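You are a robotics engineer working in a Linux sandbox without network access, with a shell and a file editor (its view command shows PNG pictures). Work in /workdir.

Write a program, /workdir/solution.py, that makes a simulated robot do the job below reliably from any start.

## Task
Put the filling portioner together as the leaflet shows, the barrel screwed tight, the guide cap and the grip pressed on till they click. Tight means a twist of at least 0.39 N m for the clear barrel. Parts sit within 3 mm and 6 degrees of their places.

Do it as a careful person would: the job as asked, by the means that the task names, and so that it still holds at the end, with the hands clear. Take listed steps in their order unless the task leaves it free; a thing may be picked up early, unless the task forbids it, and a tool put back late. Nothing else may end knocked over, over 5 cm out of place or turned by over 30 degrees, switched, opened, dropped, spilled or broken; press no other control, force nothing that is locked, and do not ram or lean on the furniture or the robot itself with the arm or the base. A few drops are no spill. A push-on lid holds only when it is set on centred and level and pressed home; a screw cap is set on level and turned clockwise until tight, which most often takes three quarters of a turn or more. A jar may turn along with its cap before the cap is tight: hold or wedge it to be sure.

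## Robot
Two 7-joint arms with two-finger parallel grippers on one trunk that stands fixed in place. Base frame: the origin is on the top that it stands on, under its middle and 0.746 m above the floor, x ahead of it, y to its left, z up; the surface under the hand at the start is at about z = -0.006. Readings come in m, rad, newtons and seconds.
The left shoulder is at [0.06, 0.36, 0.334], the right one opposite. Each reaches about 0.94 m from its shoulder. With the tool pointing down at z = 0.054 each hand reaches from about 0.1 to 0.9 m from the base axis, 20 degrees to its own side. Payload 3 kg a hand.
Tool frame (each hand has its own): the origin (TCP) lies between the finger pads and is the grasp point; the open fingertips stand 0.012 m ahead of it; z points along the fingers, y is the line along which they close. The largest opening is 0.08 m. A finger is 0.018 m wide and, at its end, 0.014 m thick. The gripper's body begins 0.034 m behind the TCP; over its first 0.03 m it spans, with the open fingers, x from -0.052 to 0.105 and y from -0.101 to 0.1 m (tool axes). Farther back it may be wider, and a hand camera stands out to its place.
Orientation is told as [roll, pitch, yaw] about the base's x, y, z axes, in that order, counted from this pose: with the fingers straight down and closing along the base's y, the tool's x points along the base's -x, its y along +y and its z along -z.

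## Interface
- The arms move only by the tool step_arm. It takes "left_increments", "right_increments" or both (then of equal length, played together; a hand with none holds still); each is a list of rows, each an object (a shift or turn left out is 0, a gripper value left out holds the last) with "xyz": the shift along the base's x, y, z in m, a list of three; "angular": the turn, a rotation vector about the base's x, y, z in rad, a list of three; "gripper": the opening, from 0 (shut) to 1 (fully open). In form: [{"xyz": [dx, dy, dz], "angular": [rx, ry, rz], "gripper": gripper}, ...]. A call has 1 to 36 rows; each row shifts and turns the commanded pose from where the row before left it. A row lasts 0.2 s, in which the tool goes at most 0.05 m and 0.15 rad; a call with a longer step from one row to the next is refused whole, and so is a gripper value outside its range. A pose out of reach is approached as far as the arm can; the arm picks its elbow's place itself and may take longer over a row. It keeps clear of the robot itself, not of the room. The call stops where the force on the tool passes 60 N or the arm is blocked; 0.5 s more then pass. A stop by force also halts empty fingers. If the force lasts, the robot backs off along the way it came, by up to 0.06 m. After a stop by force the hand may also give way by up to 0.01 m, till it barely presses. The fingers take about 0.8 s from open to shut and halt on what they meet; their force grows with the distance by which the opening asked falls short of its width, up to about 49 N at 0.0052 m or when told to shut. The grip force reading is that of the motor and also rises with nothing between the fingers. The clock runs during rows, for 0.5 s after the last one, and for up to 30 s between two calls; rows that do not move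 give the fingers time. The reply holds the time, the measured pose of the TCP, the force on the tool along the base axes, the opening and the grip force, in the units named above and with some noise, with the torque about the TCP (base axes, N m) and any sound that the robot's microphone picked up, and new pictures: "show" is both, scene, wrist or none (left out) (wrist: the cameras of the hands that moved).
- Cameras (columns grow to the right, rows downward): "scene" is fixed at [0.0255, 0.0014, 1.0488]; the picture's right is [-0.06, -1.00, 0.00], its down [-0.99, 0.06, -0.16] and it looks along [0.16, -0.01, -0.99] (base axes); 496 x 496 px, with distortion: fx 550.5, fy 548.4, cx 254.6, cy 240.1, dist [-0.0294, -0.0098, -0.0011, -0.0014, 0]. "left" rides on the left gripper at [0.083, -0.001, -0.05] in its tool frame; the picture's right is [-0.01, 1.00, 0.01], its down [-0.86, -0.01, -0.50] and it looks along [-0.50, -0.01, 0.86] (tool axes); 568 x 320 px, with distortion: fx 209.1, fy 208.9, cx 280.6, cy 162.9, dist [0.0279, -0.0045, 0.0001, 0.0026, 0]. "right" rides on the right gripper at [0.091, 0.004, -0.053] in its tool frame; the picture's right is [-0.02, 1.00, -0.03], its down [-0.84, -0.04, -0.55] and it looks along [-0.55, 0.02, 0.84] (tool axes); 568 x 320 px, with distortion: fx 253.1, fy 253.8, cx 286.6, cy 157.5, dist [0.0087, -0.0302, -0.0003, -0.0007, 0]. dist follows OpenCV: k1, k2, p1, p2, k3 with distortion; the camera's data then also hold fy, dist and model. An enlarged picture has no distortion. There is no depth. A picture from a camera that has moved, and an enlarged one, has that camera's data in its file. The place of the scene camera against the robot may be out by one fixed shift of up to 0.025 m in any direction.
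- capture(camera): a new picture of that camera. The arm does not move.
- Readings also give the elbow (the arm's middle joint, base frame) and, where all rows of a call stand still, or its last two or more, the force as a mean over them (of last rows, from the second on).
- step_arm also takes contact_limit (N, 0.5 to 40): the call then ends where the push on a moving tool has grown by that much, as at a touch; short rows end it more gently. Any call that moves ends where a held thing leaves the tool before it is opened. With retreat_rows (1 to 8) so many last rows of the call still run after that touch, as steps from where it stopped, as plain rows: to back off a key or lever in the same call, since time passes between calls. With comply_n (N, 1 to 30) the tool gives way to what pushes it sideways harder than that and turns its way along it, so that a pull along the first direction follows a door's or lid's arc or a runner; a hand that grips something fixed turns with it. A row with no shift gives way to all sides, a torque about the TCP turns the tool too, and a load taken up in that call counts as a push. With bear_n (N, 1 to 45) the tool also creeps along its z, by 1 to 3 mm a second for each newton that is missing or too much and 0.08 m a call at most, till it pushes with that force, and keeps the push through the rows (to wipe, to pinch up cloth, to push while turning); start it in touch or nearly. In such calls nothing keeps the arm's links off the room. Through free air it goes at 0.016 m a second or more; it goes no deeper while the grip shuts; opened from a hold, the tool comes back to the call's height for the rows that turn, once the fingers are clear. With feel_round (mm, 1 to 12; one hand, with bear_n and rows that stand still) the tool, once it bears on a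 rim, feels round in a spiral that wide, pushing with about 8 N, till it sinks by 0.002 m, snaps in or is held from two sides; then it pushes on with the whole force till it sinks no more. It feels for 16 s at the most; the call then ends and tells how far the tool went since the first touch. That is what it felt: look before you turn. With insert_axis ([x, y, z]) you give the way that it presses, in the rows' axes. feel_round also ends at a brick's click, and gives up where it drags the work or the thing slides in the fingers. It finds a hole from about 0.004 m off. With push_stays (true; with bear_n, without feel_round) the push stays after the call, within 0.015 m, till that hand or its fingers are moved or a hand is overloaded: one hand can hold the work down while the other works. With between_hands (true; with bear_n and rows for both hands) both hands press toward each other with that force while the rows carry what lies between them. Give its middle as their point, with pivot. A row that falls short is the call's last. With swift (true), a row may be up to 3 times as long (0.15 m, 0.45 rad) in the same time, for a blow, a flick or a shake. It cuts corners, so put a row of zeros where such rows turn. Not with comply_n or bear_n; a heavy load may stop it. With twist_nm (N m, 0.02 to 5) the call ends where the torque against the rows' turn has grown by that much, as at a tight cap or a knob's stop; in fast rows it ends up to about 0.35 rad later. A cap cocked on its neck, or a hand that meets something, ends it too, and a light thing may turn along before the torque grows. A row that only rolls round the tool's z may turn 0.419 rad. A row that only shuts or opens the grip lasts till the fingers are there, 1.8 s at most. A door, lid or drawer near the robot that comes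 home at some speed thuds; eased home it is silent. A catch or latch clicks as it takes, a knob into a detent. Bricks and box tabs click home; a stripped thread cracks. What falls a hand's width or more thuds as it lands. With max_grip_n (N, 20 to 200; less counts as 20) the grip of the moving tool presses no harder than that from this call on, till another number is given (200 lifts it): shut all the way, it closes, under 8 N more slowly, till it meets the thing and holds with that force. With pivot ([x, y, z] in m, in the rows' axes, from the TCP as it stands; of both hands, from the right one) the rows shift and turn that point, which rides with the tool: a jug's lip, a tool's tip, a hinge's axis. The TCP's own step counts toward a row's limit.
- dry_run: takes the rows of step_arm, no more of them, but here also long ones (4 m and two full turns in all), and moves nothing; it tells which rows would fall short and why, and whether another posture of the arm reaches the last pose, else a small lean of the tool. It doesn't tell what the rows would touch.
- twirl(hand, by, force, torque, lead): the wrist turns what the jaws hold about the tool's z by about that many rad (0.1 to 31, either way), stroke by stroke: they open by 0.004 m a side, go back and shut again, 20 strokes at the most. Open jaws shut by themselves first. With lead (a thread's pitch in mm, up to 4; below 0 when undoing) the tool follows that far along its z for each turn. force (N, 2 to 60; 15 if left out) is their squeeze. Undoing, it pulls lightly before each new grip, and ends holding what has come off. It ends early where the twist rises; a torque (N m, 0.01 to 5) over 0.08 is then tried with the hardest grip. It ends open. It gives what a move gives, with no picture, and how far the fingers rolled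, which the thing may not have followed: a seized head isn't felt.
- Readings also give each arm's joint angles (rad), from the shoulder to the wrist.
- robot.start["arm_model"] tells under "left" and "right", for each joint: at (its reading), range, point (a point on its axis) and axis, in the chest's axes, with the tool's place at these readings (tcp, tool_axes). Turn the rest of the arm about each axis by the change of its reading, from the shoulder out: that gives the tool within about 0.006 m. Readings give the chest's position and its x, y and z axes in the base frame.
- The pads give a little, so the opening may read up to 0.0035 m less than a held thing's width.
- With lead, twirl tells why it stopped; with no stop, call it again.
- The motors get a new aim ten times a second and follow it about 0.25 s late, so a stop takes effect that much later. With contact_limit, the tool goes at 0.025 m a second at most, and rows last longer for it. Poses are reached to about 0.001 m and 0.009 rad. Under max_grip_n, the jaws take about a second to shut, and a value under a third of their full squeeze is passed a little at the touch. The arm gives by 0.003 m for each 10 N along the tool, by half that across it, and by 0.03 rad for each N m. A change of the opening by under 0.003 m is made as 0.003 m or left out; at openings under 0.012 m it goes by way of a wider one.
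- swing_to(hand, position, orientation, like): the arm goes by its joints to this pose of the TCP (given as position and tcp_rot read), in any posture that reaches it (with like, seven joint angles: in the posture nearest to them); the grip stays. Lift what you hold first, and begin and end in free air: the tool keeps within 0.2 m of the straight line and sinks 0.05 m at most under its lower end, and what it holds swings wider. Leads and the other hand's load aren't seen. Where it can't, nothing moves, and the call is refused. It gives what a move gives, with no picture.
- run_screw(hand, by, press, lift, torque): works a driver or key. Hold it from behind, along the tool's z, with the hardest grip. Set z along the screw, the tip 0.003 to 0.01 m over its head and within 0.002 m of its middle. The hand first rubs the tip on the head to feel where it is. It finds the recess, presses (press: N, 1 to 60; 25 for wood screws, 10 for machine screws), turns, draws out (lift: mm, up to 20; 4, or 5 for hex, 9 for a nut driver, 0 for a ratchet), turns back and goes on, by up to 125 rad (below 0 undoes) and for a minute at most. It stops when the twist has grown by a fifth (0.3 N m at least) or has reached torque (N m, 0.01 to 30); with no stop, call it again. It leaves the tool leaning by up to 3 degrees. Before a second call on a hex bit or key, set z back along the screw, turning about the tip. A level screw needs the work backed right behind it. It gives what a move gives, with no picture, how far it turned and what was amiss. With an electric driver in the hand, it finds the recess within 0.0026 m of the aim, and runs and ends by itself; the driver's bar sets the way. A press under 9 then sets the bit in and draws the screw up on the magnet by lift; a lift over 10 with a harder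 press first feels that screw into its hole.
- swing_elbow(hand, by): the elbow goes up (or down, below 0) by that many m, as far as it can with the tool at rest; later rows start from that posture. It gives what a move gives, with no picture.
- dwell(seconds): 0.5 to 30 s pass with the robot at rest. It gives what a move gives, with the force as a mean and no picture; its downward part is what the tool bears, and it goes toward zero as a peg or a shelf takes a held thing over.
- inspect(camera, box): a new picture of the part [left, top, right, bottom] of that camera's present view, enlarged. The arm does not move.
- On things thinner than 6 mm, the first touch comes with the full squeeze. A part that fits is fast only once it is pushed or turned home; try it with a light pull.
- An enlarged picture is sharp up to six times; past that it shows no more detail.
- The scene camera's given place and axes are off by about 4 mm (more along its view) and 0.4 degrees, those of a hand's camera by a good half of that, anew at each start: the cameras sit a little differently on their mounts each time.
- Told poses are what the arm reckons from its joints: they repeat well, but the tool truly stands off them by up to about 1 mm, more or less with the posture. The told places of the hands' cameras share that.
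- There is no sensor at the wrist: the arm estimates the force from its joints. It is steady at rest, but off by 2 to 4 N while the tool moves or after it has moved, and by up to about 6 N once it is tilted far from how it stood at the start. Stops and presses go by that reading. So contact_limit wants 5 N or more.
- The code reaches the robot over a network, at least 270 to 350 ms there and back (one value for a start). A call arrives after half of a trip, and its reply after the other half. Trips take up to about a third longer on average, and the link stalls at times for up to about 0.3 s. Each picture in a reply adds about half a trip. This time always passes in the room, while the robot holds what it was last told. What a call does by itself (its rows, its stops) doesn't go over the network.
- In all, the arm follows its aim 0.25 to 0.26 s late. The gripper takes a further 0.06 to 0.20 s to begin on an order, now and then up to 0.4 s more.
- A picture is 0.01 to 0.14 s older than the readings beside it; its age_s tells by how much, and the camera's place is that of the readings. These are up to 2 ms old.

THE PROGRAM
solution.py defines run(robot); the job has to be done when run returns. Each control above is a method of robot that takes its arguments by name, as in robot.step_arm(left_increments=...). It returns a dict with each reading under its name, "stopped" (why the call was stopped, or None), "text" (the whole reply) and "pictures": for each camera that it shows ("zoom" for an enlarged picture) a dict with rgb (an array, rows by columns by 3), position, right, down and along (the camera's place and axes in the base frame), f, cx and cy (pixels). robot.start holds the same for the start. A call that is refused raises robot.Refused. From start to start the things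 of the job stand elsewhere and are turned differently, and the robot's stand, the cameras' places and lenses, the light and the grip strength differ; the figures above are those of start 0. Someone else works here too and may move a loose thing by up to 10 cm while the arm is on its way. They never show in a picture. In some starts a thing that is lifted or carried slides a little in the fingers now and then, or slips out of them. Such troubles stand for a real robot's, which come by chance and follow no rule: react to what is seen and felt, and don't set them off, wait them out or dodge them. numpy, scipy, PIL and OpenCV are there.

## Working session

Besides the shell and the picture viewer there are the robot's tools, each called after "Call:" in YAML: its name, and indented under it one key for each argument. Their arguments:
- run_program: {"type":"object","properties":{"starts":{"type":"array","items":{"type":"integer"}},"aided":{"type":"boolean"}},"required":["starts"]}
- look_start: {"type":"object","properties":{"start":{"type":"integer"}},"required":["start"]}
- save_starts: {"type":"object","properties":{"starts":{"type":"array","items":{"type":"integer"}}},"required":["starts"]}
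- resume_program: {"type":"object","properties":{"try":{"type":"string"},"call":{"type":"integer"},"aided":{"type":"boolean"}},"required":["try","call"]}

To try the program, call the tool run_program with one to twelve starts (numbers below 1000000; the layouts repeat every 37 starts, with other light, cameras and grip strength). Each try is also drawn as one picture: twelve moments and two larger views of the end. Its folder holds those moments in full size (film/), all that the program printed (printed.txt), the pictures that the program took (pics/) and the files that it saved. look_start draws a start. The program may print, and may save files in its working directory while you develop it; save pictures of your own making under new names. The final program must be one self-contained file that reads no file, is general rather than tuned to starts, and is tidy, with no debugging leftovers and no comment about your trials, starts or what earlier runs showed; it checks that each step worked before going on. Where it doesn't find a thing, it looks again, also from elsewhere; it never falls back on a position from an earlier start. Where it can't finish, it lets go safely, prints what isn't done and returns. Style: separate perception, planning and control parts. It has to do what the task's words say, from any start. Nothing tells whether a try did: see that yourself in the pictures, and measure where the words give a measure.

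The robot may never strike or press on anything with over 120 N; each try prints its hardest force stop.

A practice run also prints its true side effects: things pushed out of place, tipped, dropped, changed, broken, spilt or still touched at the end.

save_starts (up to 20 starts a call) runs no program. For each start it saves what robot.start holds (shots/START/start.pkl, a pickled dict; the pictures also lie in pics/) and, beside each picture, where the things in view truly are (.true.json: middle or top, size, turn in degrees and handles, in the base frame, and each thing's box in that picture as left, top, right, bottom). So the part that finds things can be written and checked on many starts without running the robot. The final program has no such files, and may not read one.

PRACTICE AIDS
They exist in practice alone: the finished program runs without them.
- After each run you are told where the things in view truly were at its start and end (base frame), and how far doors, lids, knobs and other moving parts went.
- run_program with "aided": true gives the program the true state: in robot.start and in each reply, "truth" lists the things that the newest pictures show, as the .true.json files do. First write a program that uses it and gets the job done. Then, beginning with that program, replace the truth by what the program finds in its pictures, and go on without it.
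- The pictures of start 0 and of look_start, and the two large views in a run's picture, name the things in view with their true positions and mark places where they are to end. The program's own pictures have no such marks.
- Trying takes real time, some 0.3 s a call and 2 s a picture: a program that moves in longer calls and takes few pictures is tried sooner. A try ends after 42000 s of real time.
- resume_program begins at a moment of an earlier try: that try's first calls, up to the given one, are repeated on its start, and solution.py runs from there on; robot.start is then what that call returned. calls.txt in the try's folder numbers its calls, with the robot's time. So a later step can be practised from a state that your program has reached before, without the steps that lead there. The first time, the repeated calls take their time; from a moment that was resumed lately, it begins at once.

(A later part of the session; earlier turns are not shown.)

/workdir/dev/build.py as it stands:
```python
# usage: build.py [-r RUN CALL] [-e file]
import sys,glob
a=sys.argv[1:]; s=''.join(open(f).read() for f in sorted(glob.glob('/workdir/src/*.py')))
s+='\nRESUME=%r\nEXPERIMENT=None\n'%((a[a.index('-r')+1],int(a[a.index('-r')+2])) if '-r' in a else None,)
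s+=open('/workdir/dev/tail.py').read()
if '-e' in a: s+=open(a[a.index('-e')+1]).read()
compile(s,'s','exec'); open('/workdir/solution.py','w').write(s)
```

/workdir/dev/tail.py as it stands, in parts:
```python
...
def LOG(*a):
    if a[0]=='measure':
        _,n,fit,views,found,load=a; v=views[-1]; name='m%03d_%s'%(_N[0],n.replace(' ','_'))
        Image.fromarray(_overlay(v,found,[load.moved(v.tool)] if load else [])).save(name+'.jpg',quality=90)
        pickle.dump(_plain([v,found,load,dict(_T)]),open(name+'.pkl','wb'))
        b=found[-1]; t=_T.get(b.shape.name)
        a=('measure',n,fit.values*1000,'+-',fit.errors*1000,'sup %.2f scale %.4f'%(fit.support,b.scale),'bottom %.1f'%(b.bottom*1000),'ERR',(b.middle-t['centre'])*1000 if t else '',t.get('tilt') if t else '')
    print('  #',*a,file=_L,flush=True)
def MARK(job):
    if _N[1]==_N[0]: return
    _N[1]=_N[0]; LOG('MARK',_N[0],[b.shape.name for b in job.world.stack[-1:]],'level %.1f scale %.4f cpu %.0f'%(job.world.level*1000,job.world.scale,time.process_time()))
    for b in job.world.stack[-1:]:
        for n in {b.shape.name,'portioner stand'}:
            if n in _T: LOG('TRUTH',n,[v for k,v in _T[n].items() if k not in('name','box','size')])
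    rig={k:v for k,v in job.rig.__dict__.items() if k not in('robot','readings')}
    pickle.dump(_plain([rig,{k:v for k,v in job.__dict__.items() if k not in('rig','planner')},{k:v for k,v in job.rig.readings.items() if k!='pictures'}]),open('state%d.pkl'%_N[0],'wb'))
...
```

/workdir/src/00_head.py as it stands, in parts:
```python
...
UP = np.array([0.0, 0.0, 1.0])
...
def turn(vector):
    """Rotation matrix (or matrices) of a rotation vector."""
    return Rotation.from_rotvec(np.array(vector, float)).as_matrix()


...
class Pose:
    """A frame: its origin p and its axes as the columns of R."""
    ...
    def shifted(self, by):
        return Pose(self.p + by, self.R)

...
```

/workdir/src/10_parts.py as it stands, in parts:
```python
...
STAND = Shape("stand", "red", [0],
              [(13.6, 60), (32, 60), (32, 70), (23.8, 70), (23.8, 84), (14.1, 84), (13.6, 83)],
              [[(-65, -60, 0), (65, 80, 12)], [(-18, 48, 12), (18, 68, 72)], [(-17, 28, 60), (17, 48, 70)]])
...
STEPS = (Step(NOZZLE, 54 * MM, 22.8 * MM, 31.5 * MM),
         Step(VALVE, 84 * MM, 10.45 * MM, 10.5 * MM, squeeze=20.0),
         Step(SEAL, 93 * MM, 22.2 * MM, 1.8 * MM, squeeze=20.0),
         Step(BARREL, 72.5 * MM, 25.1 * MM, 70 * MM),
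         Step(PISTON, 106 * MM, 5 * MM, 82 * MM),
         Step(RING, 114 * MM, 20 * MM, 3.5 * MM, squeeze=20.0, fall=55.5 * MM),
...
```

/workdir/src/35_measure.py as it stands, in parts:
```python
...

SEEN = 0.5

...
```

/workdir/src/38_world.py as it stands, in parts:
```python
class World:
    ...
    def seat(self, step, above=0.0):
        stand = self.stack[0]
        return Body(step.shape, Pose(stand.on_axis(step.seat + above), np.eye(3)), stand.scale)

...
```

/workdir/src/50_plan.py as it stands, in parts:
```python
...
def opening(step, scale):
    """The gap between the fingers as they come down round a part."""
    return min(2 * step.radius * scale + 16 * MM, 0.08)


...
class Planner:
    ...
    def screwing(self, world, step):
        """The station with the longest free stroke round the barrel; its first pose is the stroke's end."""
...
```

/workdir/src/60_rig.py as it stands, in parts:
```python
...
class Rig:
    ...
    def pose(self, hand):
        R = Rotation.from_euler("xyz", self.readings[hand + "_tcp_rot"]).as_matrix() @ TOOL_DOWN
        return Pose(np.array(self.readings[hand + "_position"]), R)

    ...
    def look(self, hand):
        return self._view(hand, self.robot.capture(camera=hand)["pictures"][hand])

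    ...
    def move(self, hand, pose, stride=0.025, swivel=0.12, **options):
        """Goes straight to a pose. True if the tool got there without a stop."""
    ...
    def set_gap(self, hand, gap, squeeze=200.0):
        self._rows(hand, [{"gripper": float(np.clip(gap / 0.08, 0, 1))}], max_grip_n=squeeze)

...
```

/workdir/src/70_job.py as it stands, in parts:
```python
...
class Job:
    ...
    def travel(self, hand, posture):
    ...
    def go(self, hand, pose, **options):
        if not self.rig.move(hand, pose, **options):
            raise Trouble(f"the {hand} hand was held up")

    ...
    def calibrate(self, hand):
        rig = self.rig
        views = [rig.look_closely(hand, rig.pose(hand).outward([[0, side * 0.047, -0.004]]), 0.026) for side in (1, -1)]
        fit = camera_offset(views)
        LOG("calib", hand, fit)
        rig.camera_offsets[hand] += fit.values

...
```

```bash
cd /workdir && grep -v "^  File\|^    \|swing" runs/017_start31/log.txt | cut -c1-230; grep "#" runs/017_start4/log.txt; grep -o "dq [0-9.]*" runs/017*/log.txt | sort | uniq -c; cat tmp/grid.py; python3 -c "
from PIL import Image;import glob
print([Image.open(f).size for f in sorted(glob.glob('runs/017*/m*.jpg'))])"; python3 tmp/grid.py tmp/a.png 3 0.8 runs/017*/m*.jpg
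```

```text
1 step_ l 1.4  [363.7 548.4 429.8] [ 0. -0. -0.] F [1.1, 0.1, -2.4] T -0.06 gap 79.9 0.0 q [-0.5 -0.6 -0.   2.4 -0.   1.4 -0.5] 
2 step_ r 3.1  [519.5  67.9 430. ] [-0. -0. -0.] F [-0.1, 0.0, 0.2] T 0.01 gap 79.9 0.0 q [ 0.7  0.2  0.1  1.5 -0.   1.4  0.8] 
  # calib left Fit(values=array([ 0.,  0., -0.]), errors=array([0., 0., 0.]), support=np.float64(0.8461538461538461))
  # calib right Fit(values=array([ 0., -0.,  0.]), errors=array([0., 0., 0.]), support=np.float64(0.6538461538461539))
  # MARK 35 ['stand'] level -4.0 scale 0.9683 cpu 14
  # TRUTH portioner stand [[0.31, 0.113, 0.035], -3.0, 0, [-0.006, 0.076]]
39 step_ l 85.3 {'max_grip_n': 200.0} [ 152.7 -183.2  143.3] [-0.    0.   -1.57] F [1.6, 1.5, -4.2] T -0.06 gap 60.1 0.1 q [ 1.4  0.3  0.1  2.2 -0.   0.6 -0.2] 
  # measure steel nozzle [-0.62  2.73 -0.64 -1.39 -0.  ] +- [ 0.12  1.32  2.9  16.22  0.  ] sup 0.98 scale 0.9670 bottom -4.6 ERR [-0.15  1.45  1.24] 0
41 step_ l 87.5  [ 151.3 -180.6   72.9] [-0.    0.   -1.57] F [-0.2, 0.9, -0.8] T 0.14 gap 60.1 0.0 q [ 1.3  0.4  0.1  2.2 -0.   0.5 -0.1] 
  # measure steel nozzle [-0.17 -0.46 -0.92  2.1   0.  ] +- [0.03 0.13 0.2  1.88 0.  ] sup 0.94 scale 0.9690 bottom -5.6 ERR [-0.32  0.99  0.32] 0
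43 step_ l 90.6 {'contact_limit': 10} [ 151.8 -181.    36.6] [-0.    0.   -1.57] F [-0.2, 1.9, -1.9] T -0.07 gap 60.1 0.1 q [ 1.3  0.5  0.   2.2 -0.1  0.4 -0.1] 
44 step_ l 92.4 {'max_grip_n': 200.0} [ 151.8 -180.9   36.8] [-0.    0.   -1.57] F [-0.2, 1.8, -1.9] T -0.06 gap 43.2 56.3 q [ 1.3  0.5  0.   2.2 -0.1  0.4 -0.1] 
  # gap -0.0009856046709467506 [-0.   -0.    0.04]
45 step_ l 94.3  [ 152.9 -183.4  143.3] [-0.    0.   -1.57] F [2.6, 1.7, -3.6] T -0.13 gap 43.2 57.1 q [ 1.4  0.3  0.1  2.2 -0.   0.6 -0.2] 
  # measure held steel nozzle [-0.55 -0.55 -0.12 10.   -1.45] +- [0.14 0.11 0.06 2.64 2.59] sup 0.96 scale 0.9690 bottom 149.2 ERR [-0.65  0.15  0.24] 0
  # measure stand [ 3.    1.49  0.84  1.57 -0.  ] +- [0.05 0.25 0.59 2.72 0.  ] sup 0.53 scale 0.9705 bottom -4.8 ERR  
49 step_ l 99.2  [310.6 105.2 130.3] [-0.   -0.01 -1.57] F [1.5, 0.2, -3.1] T -0.02 gap 43.2 56.9 q [ 0.8 -0.1 -0.   2.9  0.   0.4 -0.8] 
  # measure stand [-0.01 -0.2  -0.69  2.85 -0.  ] +- [0.04 0.16 0.32 1.92 0.  ] sup 0.35 scale 0.9733 bottom -5.6 ERR  
  # Traceback (most recent call last):
<run_path>.Trouble: the stand isn't seen where it should be

  # calib left Fit(values=array([-0., -0.,  0.]), errors=array([0., 0., 0.]), support=np.float64(0.8125))
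  # calib right Fit(values=array([ 0., -0., -0.]), errors=array([0., 0., 0.]), support=np.float64(0.719626168224299))
  # MARK 35 ['stand'] level -4.0 scale 0.9976 cpu 15
  # TRUTH portioner stand [[0.345, -0.077, 0.041], 96.0, 0, [0.0, 0.083]]
  # measure steel nozzle [ 0.84 -0.27  0.39  1.04 -0.  ] +- [ 0.49  1.45  2.94 16.06  0.  ] sup 0.98 scale 0.9986 bottom -3.6 ERR [-0.22 -1.26 -3.16] 0
  # measure steel nozzle [ -0.62   2.12   4.34 -26.68  -0.  ] +- [0.05 0.14 0.19 1.81 0.  ] sup 0.88 scale 0.9720 bottom 1.2 ERR [-0.83  0.86  1.18] 0
  # gap -0.0016209432018493147 [-0.   -0.    0.04]
  # measure held steel nozzle [-0.38  0.53 -0.18 10.69  1.15] +- [0.16 0.12 0.06 2.59 2.58] sup 0.97 scale 0.9720 bottom 151.4 ERR [-0.64  0.12  0.47] 0
  # measure stand [ 0.87  0.83  0.5   0.94 -0.  ] +- [0.22 0.19 0.6  2.72 0.  ] sup 0.42 scale 0.9735 bottom 1.6 ERR  
  # Traceback (most recent call last):
      3 runs/017_start31/log.txt:dq 0.00
     12 runs/017_start31/log.txt:dq 0.01
      1 runs/017_start31/log.txt:dq 0.02
      2 runs/017_start31/log.txt:dq 0.03
      1 runs/017_start31/log.txt:dq 0.04
      1 runs/017_start31/log.txt:dq 0.05
      1 runs/017_start31/log.txt:dq 0.06
      2 runs/017_start31/log.txt:dq 0.08
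      8 runs/017_start4/log.txt:dq 0.01
      6 runs/017_start4/log.txt:dq 0.02
      4 runs/017_start4/log.txt:dq 0.03
      1 runs/017_start4/log.txt:dq 0.04
      1 runs/017_start4/log.txt:dq 0.05
      1 runs/017_start4/log.txt:dq 0.07
      1 runs/017_start4/log.txt:dq 0.08
      1 runs/017_start4/log.txt:dq 0.11
import sys
from PIL import Image, ImageDraw
out=sys.argv[1]; cols=int(sys.argv[2]); sc=float(sys.argv[3]); fs=sys.argv[4:]
ims=[Image.open(f).convert('RGB') for f in fs]
ims=[i.resize((int(i.width*sc),int(i.height*sc)),Image.LANCZOS) for i in ims]
w=max(i.width for i in ims);h=max(i.height for i in ims)
rows=(len(ims)+cols-1)//cols
G=Image.new('RGB',(w*cols,h*rows))
d=ImageDraw.Draw(G)
for k,i in enumerate(ims):
    G.paste(i,(w*(k%cols),h*(k//cols))); d.text((w*(k%cols)+3,h*(k//cols)+3),fs[k].split('/')[-1][:-4],fill=(255,255,0))
G.save(out)
[(568, 319), (568, 319), (568, 319), (568, 319), (568, 319), (568, 319), (568, 319), (568, 319), (568, 319)]
```

View /workdir/tmp/a.png

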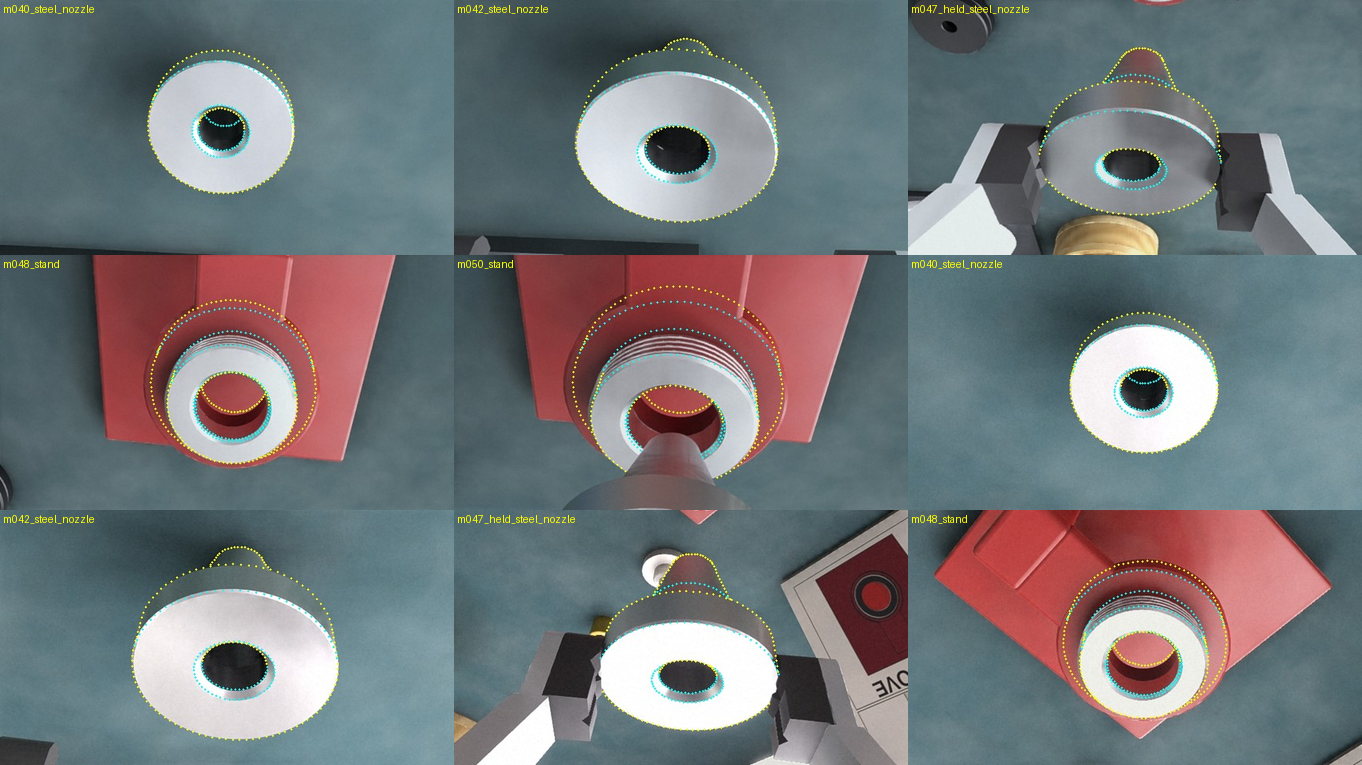

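```bash
cd /workdir && sed -i 's/^SEEN = 0.5/SEEN = 0.2/' src/35_measure.py && sed -i 's/(32, 60), (32, 70)/(34.5, 60), (34.5, 70)/' src/10_parts.py && sed -i 's/LOG("calib", hand, fit)/LOG("calib", hand, fit.values * 1000, "%.2f" % fit.support)/' src/70_job.py && python3 dev/build.py
```

```text
(no output)
```

Call:
run_program:
  starts: [31,4]
  aided: true

```text
start 31: the program ran to its end; ended at 257 s after 134 calls; force stops 0; side effects: none; picture: runs/018_start31/film.png
truly, at the start (base frame, m): portioner stand middle [0.31, 0.113, 0.035], turned -3.0 degrees; red valve middle [0.355, 0.297, 0.003], turned 29.0 degrees; white seal ring middle [0.623, 0.543, -0.002], turned 148.0 degrees; piston middle [0.458, 0.127, 0.046], turned 179.0 degrees; blue piston ring middle [0.161, 0.131, -0.002], turned -118.0 degrees; brass portion sleeve middle [0.42, 0.288, 0.003], turned 176.0 degrees; clear barrel middle [0.408, 0.438, 0.021], turned 44.0 degrees; black guide cap middle [0.152, 0.005, 0.002], turned 30.0 degrees; red piston grip middle [0.249, 0.274, 0.009], turned 1.0 degrees; portioner leaflet middle [0.604, 0.185, 0.124], turned -91.0 degrees; drying block middle [0.277, 0.404, 0.01], turned -100.0 degrees
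truly, at the end (base frame, m): portioner stand middle [0.311, 0.113, 0.035], turned -3.0 degrees; red valve middle [0.311, 0.104, 0.085], turned -44.0 degrees; white seal ring middle [0.311, 0.104, 0.09], turned -60.0 degrees; piston middle [0.458, 0.127, 0.046], turned 179.0 degrees; blue piston ring middle [0.161, 0.131, -0.002], turned -118.0 degrees; brass portion sleeve middle [0.42, 0.288, 0.003], turned 176.0 degrees; clear barrel middle [0.31, 0.103, 0.122], turned -44.0 degrees; black guide cap middle [0.152, 0.005, 0.002], turned 30.0 degrees; red piston grip middle [0.249, 0.274, 0.009], turned 1.0 degrees; portioner leaflet middle [0.604, 0.185, 0.124], turned -91.0 degrees; drying block middle [0.277, 0.404, 0.01], turned -100.0 degrees

start 4: the program ran to its end; ended at 238 s after 133 calls; force stops 0; side effects: none; picture: runs/018_start4/film.png
truly, at the start (base frame, m): portioner stand middle [0.345, -0.077, 0.041], turned 96.0 degrees; steel nozzle middle [0.292, -0.264, 0.019], turned -122.0 degrees; red valve middle [0.335, 0.155, 0.009], turned -154.0 degrees; white seal ring middle [0.393, 0.482, 0.004], turned 159.0 degrees; piston middle [0.446, -0.188, 0.052], turned -80.0 degrees; blue piston ring middle [0.083, 0.076, 0.004], turned -112.0 degrees; brass portion sleeve middle [0.465, -0.282, 0.009], turned -76.0 degrees; clear barrel middle [0.282, 0.423, 0.027], turned -14.0 degrees; black guide cap middle [0.233, 0.158, 0.008], turned -78.0 degrees; red piston grip middle [0.37, 0.326, 0.016], turned -90.0 degrees; portioner leaflet middle [0.592, 0.105, 0.138], turned -84.0 degrees
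truly, at the end (base frame, m): portioner stand middle [0.345, -0.077, 0.041], turned 97.0 degrees; red valve middle [0.356, -0.076, 0.091], turned -139.0 degrees; white seal ring middle [0.356, -0.076, 0.096], turned -141.0 degrees; piston middle [0.446, -0.188, 0.052], turned -80.0 degrees; blue piston ring middle [0.083, 0.076, 0.004], turned -112.0 degrees; brass portion sleeve middle [0.465, -0.282, 0.009], turned -76.0 degrees; clear barrel middle [0.355, -0.076, 0.13], turned -30.0 degrees; black guide cap middle [0.233, 0.158, 0.008], turned -78.0 degrees; red piston grip middle [0.37, 0.326, 0.016], turned -90.0 degrees; portioner leaflet middle [0.592, 0.105, 0.138], turned -84.0 degrees; drying block middle [0.283, 0.265, 0.017], turned -45.0 degrees; small bamboo basket middle [0.322, -0.448, 0.024], turned -37.0 degrees
```

```bash
cd /workdir; grep "#\|REF\|stopped\|heard" runs/018_start31/log.txt | cut -c1-170; grep "SEATED\|TRUTH\|REF\|heard\|MARK\|# gap" runs/018_start4/log.txt | cut -c1-200
```

```text
  # calib left [ 0.65  0.88 -0.22] 0.87
  # calib right [ 0.23 -0.95  2.16] 0.74
  # MARK 35 ['stand'] level -4.0 scale 0.9683 cpu 15
  # TRUTH portioner stand [[0.31, 0.113, 0.035], -3.0, 0, [-0.006, 0.076]]
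  # measure steel nozzle [-0.17  2.46 -0.67 -1.51 -0.  ] +- [ 0.1   1.32  2.9  16.22  0.  ] sup 0.99 scale 0.9668 bottom -4.6 ERR [-0.09  1.37  1.21] 0
  # measure steel nozzle [-0.18 -0.48 -1.    3.37  0.  ] +- [0.03 0.13 0.2  1.89 0.  ] sup 0.91 scale 0.9701 bottom -5.7 ERR [-0.27  0.89  0.21] 0
  # gap -0.001035947268747374 [-0.   -0.    0.04]
  # measure held steel nozzle [-0.69 -0.37 -0.17 11.14 -0.78] +- [0.14 0.11 0.06 2.63 2.59] sup 0.97 scale 0.9701 bottom 149.4 ERR [0.13 0.08 0.4 ] 0
  # measure stand [ 2.05 -0.35 -0.46 -0.86  0.  ] +- [0.05 0.25 0.58 2.7  0.  ] sup 0.70 scale 0.9692 bottom -6.1 ERR  
  # measure stand [-0.12 -0.11 -0.02  0.24 -0.  ] +- [0.03 0.16 0.31 1.87 0.  ] sup 0.47 scale 0.9694 bottom -6.1 ERR  
52 step_ l 111.1 {'contact_limit': 8} [310.2 103.8  89.3] [-0.   -0.01 -1.57] F [2.3, 1.4, -3.0] T 0.06 gap 43.2 56.1 q [ 0.8  0.   0.   2.9  0.   0.2 -0.8] stopped in ro
  # SEATED steel nozzle [ 0.27 -0.01  1.24] -3.0
  # MARK 55 ['steel nozzle'] level -5.7 scale 0.9700 cpu 18
  # TRUTH portioner stand [[0.31, 0.113, 0.035], -3.0, 0, [-0.006, 0.076]]
  # TRUTH steel nozzle [[0.31, 0.103, 0.066], 109.0, 0, [0.047, 0.085]]
  # measure red valve [2.98 0.25 1.47 3.9  0.  ] +- [0.19 0.22 0.54 2.77 0.  ] sup 1.00 scale 0.9738 bottom -4.2 ERR [ 1.48 -0.24  1.54] 0
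  # measure red valve [-0.3   0.32 -0.91  5.23 -0.  ] +- [0.09 0.1  0.18 2.08 0.  ] sup 0.99 scale 0.9789 bottom -5.2 ERR [1.18 0.08 0.62] 0
  # gap -0.0013593787631236698 [-0.   -0.    0.02]
  # measure held red valve [-1.33  0.49 -0.26 -7.8  -0.79] +- [0.3  0.22 0.07 6.32 4.23] sup 0.96 scale 0.9789 bottom 155.3 ERR [ 1.26 -0.46  1.19] 1
  # measure steel nozzle [ 1.94  0.04 -0.74 -1.54  0.  ] +- [0.15 0.21 0.46 2.62 0.  ] sup 0.60 scale 0.9729 bottom 46.5 ERR [ 1.7   0.05 -0.54] 0
  # measure steel nozzle [-0.07  0.19  0.28 -2.17  0.  ] +- [0.09 0.13 0.21 1.81 0.  ] sup 0.54 scale 0.9708 bottom 46.8 ERR [ 1.63  0.24 -0.26] 0
72 step_ r 146.0 {'contact_limit': 8} [310.2 102.6  99.5] [-0.    0.01  1.05] F [-0.2, 0.1, 0.8] T -0.04 gap 19.1 16.0 q [ 1.1  0.3  0.   2.3 -0.   0.5  0. ] stopped in r
  # SEATED red valve [-0.2   0.91  0.68] 0.8
  # MARK 75 ['red valve'] level -5.4 scale 0.9744 cpu 19
  # TRUTH portioner stand [[0.31, 0.113, 0.035], -3.0, 0, [-0.006, 0.076]]
  # TRUTH red valve [[0.311, 0.104, 0.085], -45.0, 0, [0.076, 0.094]]
  # measure white seal ring [ 0.12 -0.67  0.02  0.09  0.  ] +- [0.21 0.06 0.4  2.37 0.  ] sup 0.99 scale 0.9745 bottom -5.4 ERR [-0.99 -0.76  1.22] 0
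  # measure white seal ring [ 0.66  0.18 -1.49  7.74  0.  ] +- [0.11 0.04 0.15 1.55 0.  ] sup 0.99 scale 0.9821 bottom -6.9 ERR [-0.33 -0.58 -0.27] 0
  # gap -0.0015032031901168336 [-0.   -0.    0.01]
  # measure held white seal ring [ -1.69   0.09  -0.05 -15.69  -3.88] +- [0.2  0.17 0.06 4.07 3.15] sup 0.92 scale 0.9821 bottom 164.4 ERR [ 0.25  0.06 -0.78] 0
  # measure red valve [-0.79  1.24 -0.91 -1.87  0.  ] +- [0.24 0.09 0.43 2.66 0.  ] sup 0.70 scale 0.9751 bottom 75.2 ERR [-0.16  0.48 -0.98] 0
  # measure red valve [-0.87  0.05 -0.87 -3.97  0.  ] +- [0.15 0.06 0.22 1.82 0.  ] sup 0.45 scale 0.9712 bottom 74.4 ERR [-1.03  0.53 -1.85] 0
95 step_ l 184.8 {'contact_limit': 8} [312.  103.2  98.2] [-0.01  0.01  2.88] F [2.3, 2.8, -2.0] T -0.09 gap 41.8 16.3 q [ 0.6  0.   0.2  2.9 -0.   0.3 -2.6] stopped in r
  # SEATED white seal ring [ 0.33 -0.8   0.6 ] -2.0
  # MARK 98 ['white seal ring'] level -5.9 scale 0.9769 cpu 21
  # TRUTH portioner stand [[0.31, 0.113, 0.035], -3.0, 0, [-0.006, 0.076]]
  # TRUTH white seal ring [[0.31, 0.104, 0.09], -60.0, 0, [0.085, 0.094]]
  # measure clear barrel [ 1.98  1.21 -0.96 -4.2   7.44] +- [0.3  0.27 0.32 2.47 1.68] sup 0.89 scale 0.9728 bottom -6.8 ERR [-0.52  0.72 -0.23] 94
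  # measure clear barrel [ 0.12 -0.16  0.31 -3.9  -0.19] +- [0.17 0.15 0.12 1.66 1.06] sup 0.81 scale 0.9691 bottom -6.3 ERR [-0.41  0.56  0.08] 94
  # gap -0.0007464100925567846 [-0.08  0.    0.02]
  # measure held clear barrel [-1.24  0.12 -0.08 -1.83 -5.9 ] +- [0.11 0.05 0.04 1.46 4.01] sup 0.90 scale 0.9691 bottom 66.9 ERR [-1.08 -0.09 -0.42] 1
113 step_ l 222.5 {'contact_limit': 7} [326.2 -56.5  74.3] [-0.03  1.34 -1.08] F [2.4, -0.5, -0.6] T 0.11 gap 47.9 56.5 q [ 1.   1.2 -0.   1.1 -0.   2.2 -0. ] stopped in 
  # measure clear barrel [ 1.33 -1.03 -0.82 -5.51  0.  ] +- [0.15 0.14 0.39 2.11 0.  ] sup 0.83 scale 0.9716 bottom -5.5 ERR [ 0.33 -1.03  0.1 ] 0
  # measure clear barrel [-0.12 -0.08  0.42 -2.06  0.  ] +- [0.11 0.1  0.21 1.67 0.  ] sup 0.83 scale 0.9696 bottom -5.0 ERR [ 0.21 -1.1   0.52] 0
  # gap -0.0007719143317489463 [ 0.   -0.    0.08]
  # measure held clear barrel [-0.2   0.37 -0.46  9.51  3.99] +- [0.16 0.11 0.06 2.37 1.59] sup 0.90 scale 0.9696 bottom 165.2 ERR [ 0.43 -0.04  0.02] 0
  # measure white seal ring [ 1.53 -1.31 -0.15 -0.44  0.  ] +- [0.13 0.18 0.54 2.47 0.  ] sup 0.74 scale 0.9729 bottom 84.6 ERR [ 1.5  -0.78 -0.75] 0
  # measure white seal ring [-0.05  0.07  0.04 -2.19 -0.  ] +- [0.11 0.15 0.38 2.07 0.  ] sup 0.68 scale 0.9707 bottom 84.7 ERR [ 1.46 -0.71 -0.71] 0
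131 step_ r 253.2 {'contact_limit': 8} [309.8 102.6 155.4] [ 0.   -0.01  1.05] F [-0.1, 0.9, -1.0] T -0.18 gap 47.9 55.9 q [ 0.9  0.2  0.2  2.3 -0.1  0.6  0.1] stopped in
  # SEATED clear barrel [-1.09 -0.62  9.9 ] -1.0
  # MARK 134 ['clear barrel'] level -5.7 scale 0.9733 cpu 26
  # TRUTH portioner stand [[0.311, 0.113, 0.035], -3.0, 0, [-0.006, 0.076]]
  # TRUTH clear barrel [[0.31, 0.103, 0.122], -44.0, 0, [0.073, 0.172]]
  # MARK 36 ['stand'] level -4.0 scale 0.9902 cpu 16
  # TRUTH portioner stand [[0.345, -0.077, 0.041], 96.0, 0, [0.0, 0.083]]
  # gap -0.0017100690238385716 [-0.   -0.    0.04]
  # SEATED steel nozzle [-0.49 -0.45  1.82] 1.2
  # MARK 56 ['steel nozzle'] level -0.2 scale 0.9786 cpu 18
  # TRUTH steel nozzle [[0.355, -0.077, 0.072], -92.0, 0, [0.053, 0.091]]
  # TRUTH portioner stand [[0.345, -0.077, 0.041], 96.0, 0, [0.0, 0.083]]
  # gap -0.0017770553827992155 [0.   0.   0.02]
  # SEATED red valve [0.3  0.29 0.69] 0.1
  # MARK 76 ['red valve'] level 0.2 scale 0.9839 cpu 19
  # TRUTH red valve [[0.355, -0.076, 0.091], -139.0, 0, [0.083, 0.1]]
  # TRUTH portioner stand [[0.345, -0.077, 0.041], 96.0, 0, [0.0, 0.083]]
  # gap -0.000929439408511222 [0.   0.   0.01]
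  # SEATED white seal ring [ 0.09 -0.08  0.86] 1.3
  # MARK 97 ['white seal ring'] level -0.2 scale 0.9850 cpu 20
  # TRUTH portioner stand [[0.345, -0.077, 0.041], 96.0, 0, [0.0, 0.083]]
  # TRUTH white seal ring [[0.355, -0.076, 0.096], -141.0, 0, [0.091, 0.101]]
  # gap -0.001103265081548406 [0.07 0.   0.04]
  # gap -0.0005749868000199318 [ 0.   -0.    0.08]
  # SEATED clear barrel [ 0.57 -0.   11.56] 0.7
  # MARK 133 ['clear barrel'] level -0.0 scale 0.9816 cpu 24
  # TRUTH clear barrel [[0.355, -0.076, 0.13], -30.0, 0, [0.081, 0.18]]
  # TRUTH portioner stand [[0.345, -0.077, 0.041], 97.0, 0, [0.0, 0.083]]
```

```bash
cd /workdir && cat > dev/x1.py <<'E'
def tr(job,hand,*ns):
    job.rig.look(hand)
    for n in ns: LOG('TRUTH',n,[v for k,v in _T[n].items() if k not in('name','box','size')] if n in _T else None)
def EXPERIMENT(job):
    rig,world=job.rig,job.world; step=STEPS[3]
    world.stack[-1]=world.seat(step,0.009)
    st,stroke=job.planner.screwing(world,step); h=st.hand
    job.travel(h,st.posture); rig.set_gap(h,opening(step,world.scale))
    start=st.poses[8]; job.go(h,start.shifted(0.03*UP)); job.go(h,start,stride=0.005,contact_limit=10)
    for k in range(5):
        rig.set_gap(h,0)
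        for j in range(2):
            a=rig.aims[h]
            rig.move(h,Pose(a.p,turn(-1.2*UP)@a.R),swivel=0.1,bear_n=15,twist_nm=0.6)
            tr(job,h,'clear barrel','portioner stand')
            if rig.readings['stopped']: MARK(job); return
        rig.set_gap(h,opening(step,world.scale))
        rig.move(h,Pose(rig.pose(h).p,start.R),swivel=0.14)
    MARK(job)
E
python3 dev/build.py -r 018_start31 134 -e dev/x1.py; tail -2 runs/018_start31/calls.txt
```

```text
133 256.2 s step_arm
134 256.5 s inspect
```

Call:
resume_program:
  try: "018_start31"
  call: 134
  aided: true

```text
start 31: the program ran to its end; ended at 338 s after 37 calls; force stops 1, the hardest at 60 N; side effects: filling barrel is still touched; picture: runs/019_start31/film.png
truly, at the start (base frame, m): portioner stand middle [0.31, 0.113, 0.035], turned -3.0 degrees; red valve middle [0.355, 0.297, 0.003], turned 29.0 degrees; white seal ring middle [0.623, 0.543, -0.002], turned 148.0 degrees; piston middle [0.458, 0.127, 0.046], turned 179.0 degrees; blue piston ring middle [0.161, 0.131, -0.002], turned -118.0 degrees; brass portion sleeve middle [0.42, 0.288, 0.003], turned 176.0 degrees; clear barrel middle [0.408, 0.438, 0.021], turned 44.0 degrees; black guide cap middle [0.152, 0.005, 0.002], turned 30.0 degrees; red piston grip middle [0.249, 0.274, 0.009], turned 1.0 degrees; portioner leaflet middle [0.604, 0.185, 0.124], turned -91.0 degrees; drying block middle [0.277, 0.404, 0.01], turned -100.0 degrees
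truly, at the end (base frame, m): portioner stand middle [0.31, 0.113, 0.035], turned -3.0 degrees; red valve middle [0.311, 0.104, 0.085], turned -44.0 degrees; white seal ring middle [0.311, 0.103, 0.09], turned -60.0 degrees; piston middle [0.458, 0.127, 0.046], turned 179.0 degrees; blue piston ring middle [0.161, 0.131, -0.002], turned -118.0 degrees; brass portion sleeve middle [0.42, 0.288, 0.003], turned 176.0 degrees; clear barrel middle [0.31, 0.103, 0.115], turned 2.0 degrees; black guide cap middle [0.152, 0.005, 0.002], turned 30.0 degrees; red piston grip middle [0.249, 0.274, 0.009], turned 1.0 degrees; portioner leaflet middle [0.604, 0.185, 0.124], turned -91.0 degrees; drying block middle [0.277, 0.404, 0.01], turned -100.0 degrees
```

```bash
cd /workdir && cat runs/019_start31/log.txt | sed 's/q \[[^]]*\]//' | cut -c1-330
```

```text
135 swing r 261.3 dq 0.02 [311.4 103.6 258.2] [-0.    0.   -2.88] F [-1.6, 0.3, 0.7] T -0.14 gap 64.8 0.0  
136 step_ r 262.4 {'max_grip_n': 200.0} [311.3 103.6 258.2] [-0.    0.   -2.88] F [-1.4, 0.4, 0.9] T -0.15 gap 64.8 0.0  
137 step_ r 263.9  [311.4 103.4 183.4] [ 0.    0.   -2.88] F [1.5, 0.4, 1.0] T -0.12 gap 64.8 0.1  
138 step_ r 265.9 {'contact_limit': 10} [311.6 103.3 153.4] [ 0.    0.   -2.88] F [0.0, -0.8, 2.4] T -0.15 gap 64.8 0.1  
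139 step_ r 268.0 {'max_grip_n': 200.0} [311.6 103.5 153.6] [-0.    0.   -2.88] F [0.2, -0.2, 2.0] T -0.11 gap 47.9 57.2  
140 step_ r 271.4 {'bear_n': 15, 'twist_nm': 0.6} [311.  102.  152.8] [-0.    0.    2.21] F [-3.0, -5.3, 12.4] T 0.01 gap 47.9 56.7  
  # TRUTH clear barrel [[0.31, 0.103, 0.122], -112.0, 0, [0.073, 0.171]]
  # TRUTH portioner stand [[0.311, 0.113, 0.035], -3.0, 0, [-0.006, 0.076]]
142 step_ r 275.5 {'bear_n': 15, 'twist_nm': 0.6} [309.4 102.  152. ] [-0.    0.    1.01] F [-6.6, -8.1, 15.6] T -0.12 gap 47.9 57.4  
  # TRUTH clear barrel [[0.31, 0.103, 0.121], 179.0, 0, [0.072, 0.17]]
  # TRUTH portioner stand [[0.311, 0.113, 0.035], -3.0, 0, [-0.006, 0.076]]
144 step_ r 277.8 {'max_grip_n': 200.0} [309.2 101.9 151.9] [-0.    0.    1.01] F [0.7, 1.0, 1.4] T -0.13 gap 64.8 0.0  
145 step_ r 282.2  [311.4 103.3 147.4] [ 0.   -0.   -2.88] F [0.5, 0.3, 1.7] T -0.06 gap 64.8 0.0  
146 step_ r 284.3 {'max_grip_n': 200.0} [311.4 103.5 147.5] [ 0.   -0.   -2.89] F [-0.3, 0.4, 1.0] T -0.08 gap 48.2 56.7  
147 step_ r 287.6 {'bear_n': 15, 'twist_nm': 0.6} [311.  102.2 147. ] [0.  0.  2.2] F [-4.3, -6.1, 14.3] T -0.05 gap 48.2 57.0  
  # TRUTH clear barrel [[0.31, 0.103, 0.12], 110.0, 0, [0.071, 0.169]]
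  # TRUTH portioner stand [[0.311, 0.113, 0.035], -3.0, 0, [-0.006, 0.076]]
149 step_ r 291.4 {'bear_n': 15, 'twist_nm': 0.6} [309.5 102.3 146.2] [0. 0. 1.] F [-7.5, -7.9, 14.7] T -0.06 gap 48.2 57.2  
  # TRUTH clear barrel [[0.31, 0.103, 0.119], 42.0, 0, [0.07, 0.169]]
  # TRUTH portioner stand [[0.311, 0.113, 0.035], -3.0, 0, [-0.006, 0.076]]
151 step_ r 293.7 {'max_grip_n': 200.0} [309.4 102.2 146.1] [ 0. -0.  1.] F [0.8, 0.3, 1.2] T -0.09 gap 65.2 0.0  
152 step_ r 298.2  [311.6 103.2 141.2] [ 0.   -0.   -2.89] F [-0.3, -0.3, 0.7] T 0.01 gap 65.2 0.0  
153 step_ r 300.3 {'max_grip_n': 200.0} [311.6 103.4 141.4] [ 0.    0.   -2.89] F [-0.6, -0.2, 0.8] T -0.03 gap 48.2 57.3  
154 step_ r 303.6 {'bear_n': 15, 'twist_nm': 0.6} [311.  102.  140.7] [0.  0.  2.2] F [-4.2, -7.0, 15.1] T -0.05 gap 48.2 56.8  
  # TRUTH clear barrel [[0.31, 0.103, 0.119], -27.0, 0, [0.07, 0.168]]
  # TRUTH portioner stand [[0.311, 0.113, 0.035], -3.0, 0, [-0.006, 0.076]]
156 step_ r 307.4 {'bear_n': 15, 'twist_nm': 0.6} [309.5 102.1 139.7] [0. 0. 1.] F [-7.6, -8.3, 15.1] T -0.1 gap 48.2 56.8  
  # TRUTH clear barrel [[0.31, 0.103, 0.118], -95.0, 0, [0.069, 0.167]]
  # TRUTH portioner stand [[0.311, 0.113, 0.035], -3.0, 0, [-0.006, 0.076]]
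158 step_ r 309.9 {'max_grip_n': 200.0} [309.3 102.  139.5] [ 0. -0.  1.] F [0.2, 0.6, 0.4] T -0.07 gap 65.2 0.1  
159 step_ r 314.4  [311.  103.2 135. ] [-0.01  0.   -2.88] F [0.1, 0.5, 1.2] T -0.04 gap 65.2 0.0  
160 step_ r 316.1 {'max_grip_n': 200.0} [311.1 103.5 135.1] [-0.01  0.   -2.88] F [-0.1, 0.6, 1.0] T -0.05 gap 48.6 56.9  
161 step_ r 319.5 {'bear_n': 15, 'twist_nm': 0.6} [310.6 102.3 134.6] [-0.01  0.    2.2 ] F [-4.0, -6.3, 13.3] T -0.13 gap 48.6 57.0  
  # TRUTH clear barrel [[0.31, 0.103, 0.117], -164.0, 0, [0.068, 0.166]]
  # TRUTH portioner stand [[0.311, 0.113, 0.035], -3.0, 0, [-0.006, 0.076]]
163 step_ r 323.3 {'bear_n': 15, 'twist_nm': 0.6} [310.  102.3 133.7] [-0.01 -0.    1.01] F [-6.7, -6.8, 13.4] T -0.14 gap 48.6 56.6  
  # TRUTH clear barrel [[0.31, 0.103, 0.116], 127.0, 0, [0.067, 0.166]]
  # TRUTH portioner stand [[0.311, 0.113, 0.035], -3.0, 0, [-0.006, 0.076]]
165 step_ r 326.1 {'max_grip_n': 200.0} [310.1 102.2 133.6] [-0.01 -0.    1.  ] F [1.4, 0.5, 1.8] T -0.1 gap 64.4 0.1  
166 step_ r 327.4  [310.4 103.5 131.5] [-0.   -0.01  1.08] F [-0.1, -0.7, 1.3] T -0.04 gap 64.4 0.2  stopped in row 2 (right hand): the force on the tool passed its limit at 60 N (the readings are from after the stop); the commande
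167 step_ r 329.7 {'max_grip_n': 200.0} [310.4 103.4 131.6] [-0.   -0.01  1.08] F [0.7, 0.1, 1.8] T -0.1 gap 48.2 56.4  
168 step_ r 333.1 {'bear_n': 15, 'twist_nm': 0.6} [310.9 103.  130.8] [-0.   -0.01 -0.12] F [-5.0, -5.8, 16.1] T -0.04 gap 48.2 57.6  
  # TRUTH clear barrel [[0.31, 0.103, 0.116], 58.0, 0, [0.067, 0.165]]
  # TRUTH portioner stand [[0.311, 0.113, 0.035], -3.0, 0, [-0.006, 0.076]]
170 step_ r 337.0 {'bear_n': 15, 'twist_nm': 0.6} [311.1 102.6 130.1] [ 0.   -0.01 -1.11] F [0.1, -0.6, 1.0] T -0.59 gap 48.2 57.3  stopped in row 13 (right hand): the torque grew by the amount asked; the commanded pose is now the measured one
  # TRUTH clear barrel [[0.31, 0.103, 0.115], 2.0, 0, [0.066, 0.164]]
  # TRUTH portioner stand [[0.311, 0.113, 0.035], -3.0, 0, [-0.006, 0.076]]
  # MARK 171 ['clear barrel'] level -5.7 scale 0.9733 cpu 1
  # TRUTH clear barrel [[0.31, 0.103, 0.115], 2.0, 0, [0.066, 0.164]]
  # TRUTH portioner stand [[0.311, 0.113, 0.035], -3.0, 0, [-0.006, 0.076]]
```

```bash
cd /workdir && cat > dev/x2.py <<'E'
def tr(job,hand,*ns):
    job.rig.look(hand)
    LOG('TRUTH',*[[v for k,v in _T[n].items() if k not in('name','box','size')] if n in _T else None for n in ns])
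def EXPERIMENT(job):
    rig,world=job.rig,job.world; h='right'
    for k in range(22):
        a=rig.aims[h]
        rig.move(h,Pose(a.p,turn(-(0.02 if k<8 else 0.05)*UP)@a.R),swivel=0.02,**({'bear_n':30} if k>=10 else {}))
        if k%2: tr(job,h,'clear barrel','portioner stand')
E
python3 dev/build.py -r 019_start31 171 -e dev/x2.py; tail -1 runs/019_start31/calls.txt
```

```text
171 337.4 s capture
```

Call:
resume_program:
  try: "019_start31"
  call: 171
  aided: true

```text
start 31: the program ran to its end; ended at 372 s after 33 calls; force stops 1, the hardest at 60 N; side effects: filling barrel is still touched; picture: runs/020_start31/film.png
truly, at the start (base frame, m): portioner stand middle [0.31, 0.113, 0.035], turned -3.0 degrees; red valve middle [0.355, 0.297, 0.003], turned 29.0 degrees; white seal ring middle [0.623, 0.543, -0.002], turned 148.0 degrees; piston middle [0.458, 0.127, 0.046], turned 179.0 degrees; blue piston ring middle [0.161, 0.131, -0.002], turned -118.0 degrees; brass portion sleeve middle [0.42, 0.288, 0.003], turned 176.0 degrees; clear barrel middle [0.408, 0.438, 0.021], turned 44.0 degrees; black guide cap middle [0.152, 0.005, 0.002], turned 30.0 degrees; red piston grip middle [0.249, 0.274, 0.009], turned 1.0 degrees; portioner leaflet middle [0.604, 0.185, 0.124], turned -91.0 degrees; drying block middle [0.277, 0.404, 0.01], turned -100.0 degrees
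truly, at the end (base frame, m): portioner stand middle [0.316, 0.115, 0.035], turned -24.0 degrees; red valve middle [0.314, 0.106, 0.085], turned -66.0 degrees; white seal ring middle [0.313, 0.106, 0.09], turned -84.0 degrees; piston middle [0.458, 0.127, 0.046], turned 179.0 degrees; blue piston ring middle [0.161, 0.131, -0.002], turned -118.0 degrees; brass portion sleeve middle [0.42, 0.288, 0.003], turned 176.0 degrees; clear barrel middle [0.312, 0.106, 0.115], turned -29.0 degrees; black guide cap middle [0.152, 0.005, 0.002], turned 30.0 degrees; portioner leaflet middle [0.604, 0.185, 0.124], turned -91.0 degrees; drying block middle [0.277, 0.404, 0.01], turned -100.0 degrees
```

```bash
cd /workdir && cat runs/020_start31/log.txt | sed 's/q \[[^]]*\]//' | cut -c1-250
```

```text
172 step_ r 338.8  [309.8 103.2 130.3] [ 0.   -0.01 -1.12] F [-0.9, -1.2, 7.7] T 0.25 gap 48.2 57.0  
173 step_ r 340.2  [309.8 103.1 130.3] [ 0.   -0.01 -1.13] F [-1.7, 2.2, 1.2] T 0.38 gap 48.2 57.2  
  # TRUTH [[0.31, 0.103, 0.115], 0.0, 0, [0.066, 0.164]] [[0.31, 0.113, 0.035], -5.0, 0, [-0.006, 0.076]]
175 step_ r 342.0  [309.9 103.  130.3] [ 0.   -0.01 -1.15] F [-2.6, 2.1, 0.8] T 0.64 gap 48.2 57.6  
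176 step_ r 343.3  [309.9 103.  130.3] [ 0.   -0.01 -1.17] F [-0.8, 2.0, 1.1] T 0.33 gap 48.2 56.6  
  # TRUTH [[0.31, 0.103, 0.115], -2.0, 0, [0.066, 0.164]] [[0.311, 0.113, 0.035], -6.0, 0, [-0.006, 0.076]]
178 step_ r 345.0  [310.  103.  130.3] [ 0.   -0.01 -1.19] F [-1.5, 2.5, 0.0] T 0.16 gap 48.2 57.2  
179 step_ r 346.1  [309.9 103.1 130.3] [ 0.   -0.01 -1.22] F [-5.8, -3.1, 3.3] T 0.04 gap 48.2 56.7  
  # TRUTH [[0.31, 0.104, 0.115], -5.0, 0, [0.066, 0.164]] [[0.311, 0.113, 0.035], -9.0, 0, [-0.006, 0.076]]
181 step_ r 347.7  [310.1 103.4 130.2] [ 0.   -0.01 -1.23] F [-0.2, 1.5, 1.2] T 0.3 gap 48.2 57.2  
182 step_ r 348.9  [310.5 103.1 130.2] [ 0.   -0.01 -1.25] F [2.7, 1.9, 0.1] T -0.03 gap 48.2 57.1  
  # TRUTH [[0.31, 0.103, 0.115], -7.0, 0, [0.066, 0.164]] [[0.312, 0.113, 0.035], -11.0, 0, [-0.006, 0.076]]
184 step_ r 350.8  [310.2 102.8 130.1] [ 0.   -0.01 -1.29] F [-1.0, 0.2, 4.1] T 0.67 gap 48.2 57.2  
185 step_ r 352.4  [309.7 103.1 130.2] [ 0.   -0.01 -1.35] F [-2.4, -1.8, 1.7] T 0.52 gap 48.2 56.6  
  # TRUTH [[0.309, 0.104, 0.115], -12.0, 0, [0.066, 0.164]] [[0.312, 0.113, 0.035], -15.0, 0, [-0.006, 0.076]]
187 step_ r 354.4 {'bear_n': 30} [309.7 103.5 130.2] [ 0.   -0.01 -1.38] F [-8.6, -8.9, 29.1] T 0.91 gap 48.2 56.4  
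188 step_ r 355.9 {'bear_n': 30} [310.1 104.6 130. ] [ 0.   -0.01 -1.43] F [-7.2, -9.3, 31.7] T 0.89 gap 48.6 56.8  
  # TRUTH [[0.31, 0.105, 0.115], -17.0, 0, [0.066, 0.164]] [[0.313, 0.114, 0.035], -17.0, 0, [-0.006, 0.076]]
190 step_ r 358.0 {'bear_n': 30} [310.3 105.  130. ] [ 0.   -0.01 -1.47] F [-5.9, -2.6, 29.0] T 0.78 gap 48.2 55.9  
191 step_ r 359.4 {'bear_n': 30} [311.  105.4 130.2] [ 0.   -0.01 -1.52] F [-5.2, -2.9, 28.6] T 0.77 gap 48.2 56.6  
  # TRUTH [[0.311, 0.106, 0.115], -22.0, 0, [0.066, 0.164]] [[0.314, 0.115, 0.035], -19.0, 0, [-0.006, 0.076]]
193 step_ r 361.5 {'bear_n': 30} [311.8 106.  130. ] [ 0.   -0.01 -1.57] F [-2.4, 0.1, 30.0] T 1.16 gap 48.2 55.6  
194 step_ r 363.0 {'bear_n': 30} [312.2 105.8 130.1] [ 0.   -0.01 -1.63] F [-0.4, 1.1, 29.4] T 1.02 gap 48.2 55.7  
  # TRUTH [[0.312, 0.106, 0.115], -27.0, 0, [0.066, 0.164]] [[0.316, 0.115, 0.035], -22.0, 0, [-0.006, 0.076]]
196 step_ r 365.2 {'bear_n': 30} [312.5 105.6 130.1] [ 0.   -0.01 -1.67] F [-1.1, -0.4, 29.1] T 0.99 gap 48.2 55.8   right hand out of reach, approached as far as the arm can: row 3 (row 3: the arm would meet the robot's body; short by 0.0 m and 0.0 
197 step_ r 366.3 {'bear_n': 30} [312.5 105.6 130.1] [ 0.   -0.01 -1.67] F [-1.0, -0.5, 28.8] T 1.03 gap 48.2 55.7   right hand out of reach, approached as far as the arm can: row 1 (row 1: the arm would meet the robot's body; short by 0.0 m and 0.01
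  # TRUTH [[0.312, 0.106, 0.115], -29.0, 0, [0.066, 0.164]] [[0.316, 0.115, 0.035], -24.0, 0, [-0.006, 0.076]]
199 step_ r 367.9 {'bear_n': 30} [312.5 105.6 130.1] [ 0.   -0.01 -1.68] F [-0.9, -0.1, 28.1] T 0.85 gap 48.2 55.9   right hand out of reach, approached as far as the arm can: row 1 (row 1: the arm would meet the robot's body; short by 0.0 m and 0.01
200 step_ r 369.0 {'bear_n': 30} [312.5 105.6 130.1] [ 0.   -0.01 -1.68] F [-1.1, -0.3, 29.0] T 0.81 gap 48.2 55.9   right hand out of reach, approached as far as the arm can: row 1 (row 1: the arm would meet the robot's body; short by 0.0 m and 0.01
  # TRUTH [[0.312, 0.106, 0.115], -29.0, 0, [0.066, 0.164]] [[0.316, 0.115, 0.035], -24.0, 0, [-0.006, 0.076]]
202 step_ r 370.7 {'bear_n': 30} [312.5 105.6 130.1] [ 0.   -0.01 -1.68] F [-1.2, -0.1, 28.6] T 0.78 gap 48.2 55.7   right hand out of reach, approached as far as the arm can: row 1 (row 1: the arm would meet the robot's body; short by 0.0 m and 0.01
203 step_ r 371.8 {'bear_n': 30} [312.5 105.6 130.1] [ 0.   -0.01 -1.69] F [-1.5, -0.6, 28.9] T 0.77 gap 48.2 56.9   right hand out of reach, approached as far as the arm can: row 1 (row 1: the arm would meet the robot's body; short by 0.0 m and 0.01
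  # TRUTH [[0.312, 0.106, 0.115], -29.0, 0, [0.066, 0.164]] [[0.316, 0.115, 0.035], -24.0, 0, [-0.006, 0.076]]
```

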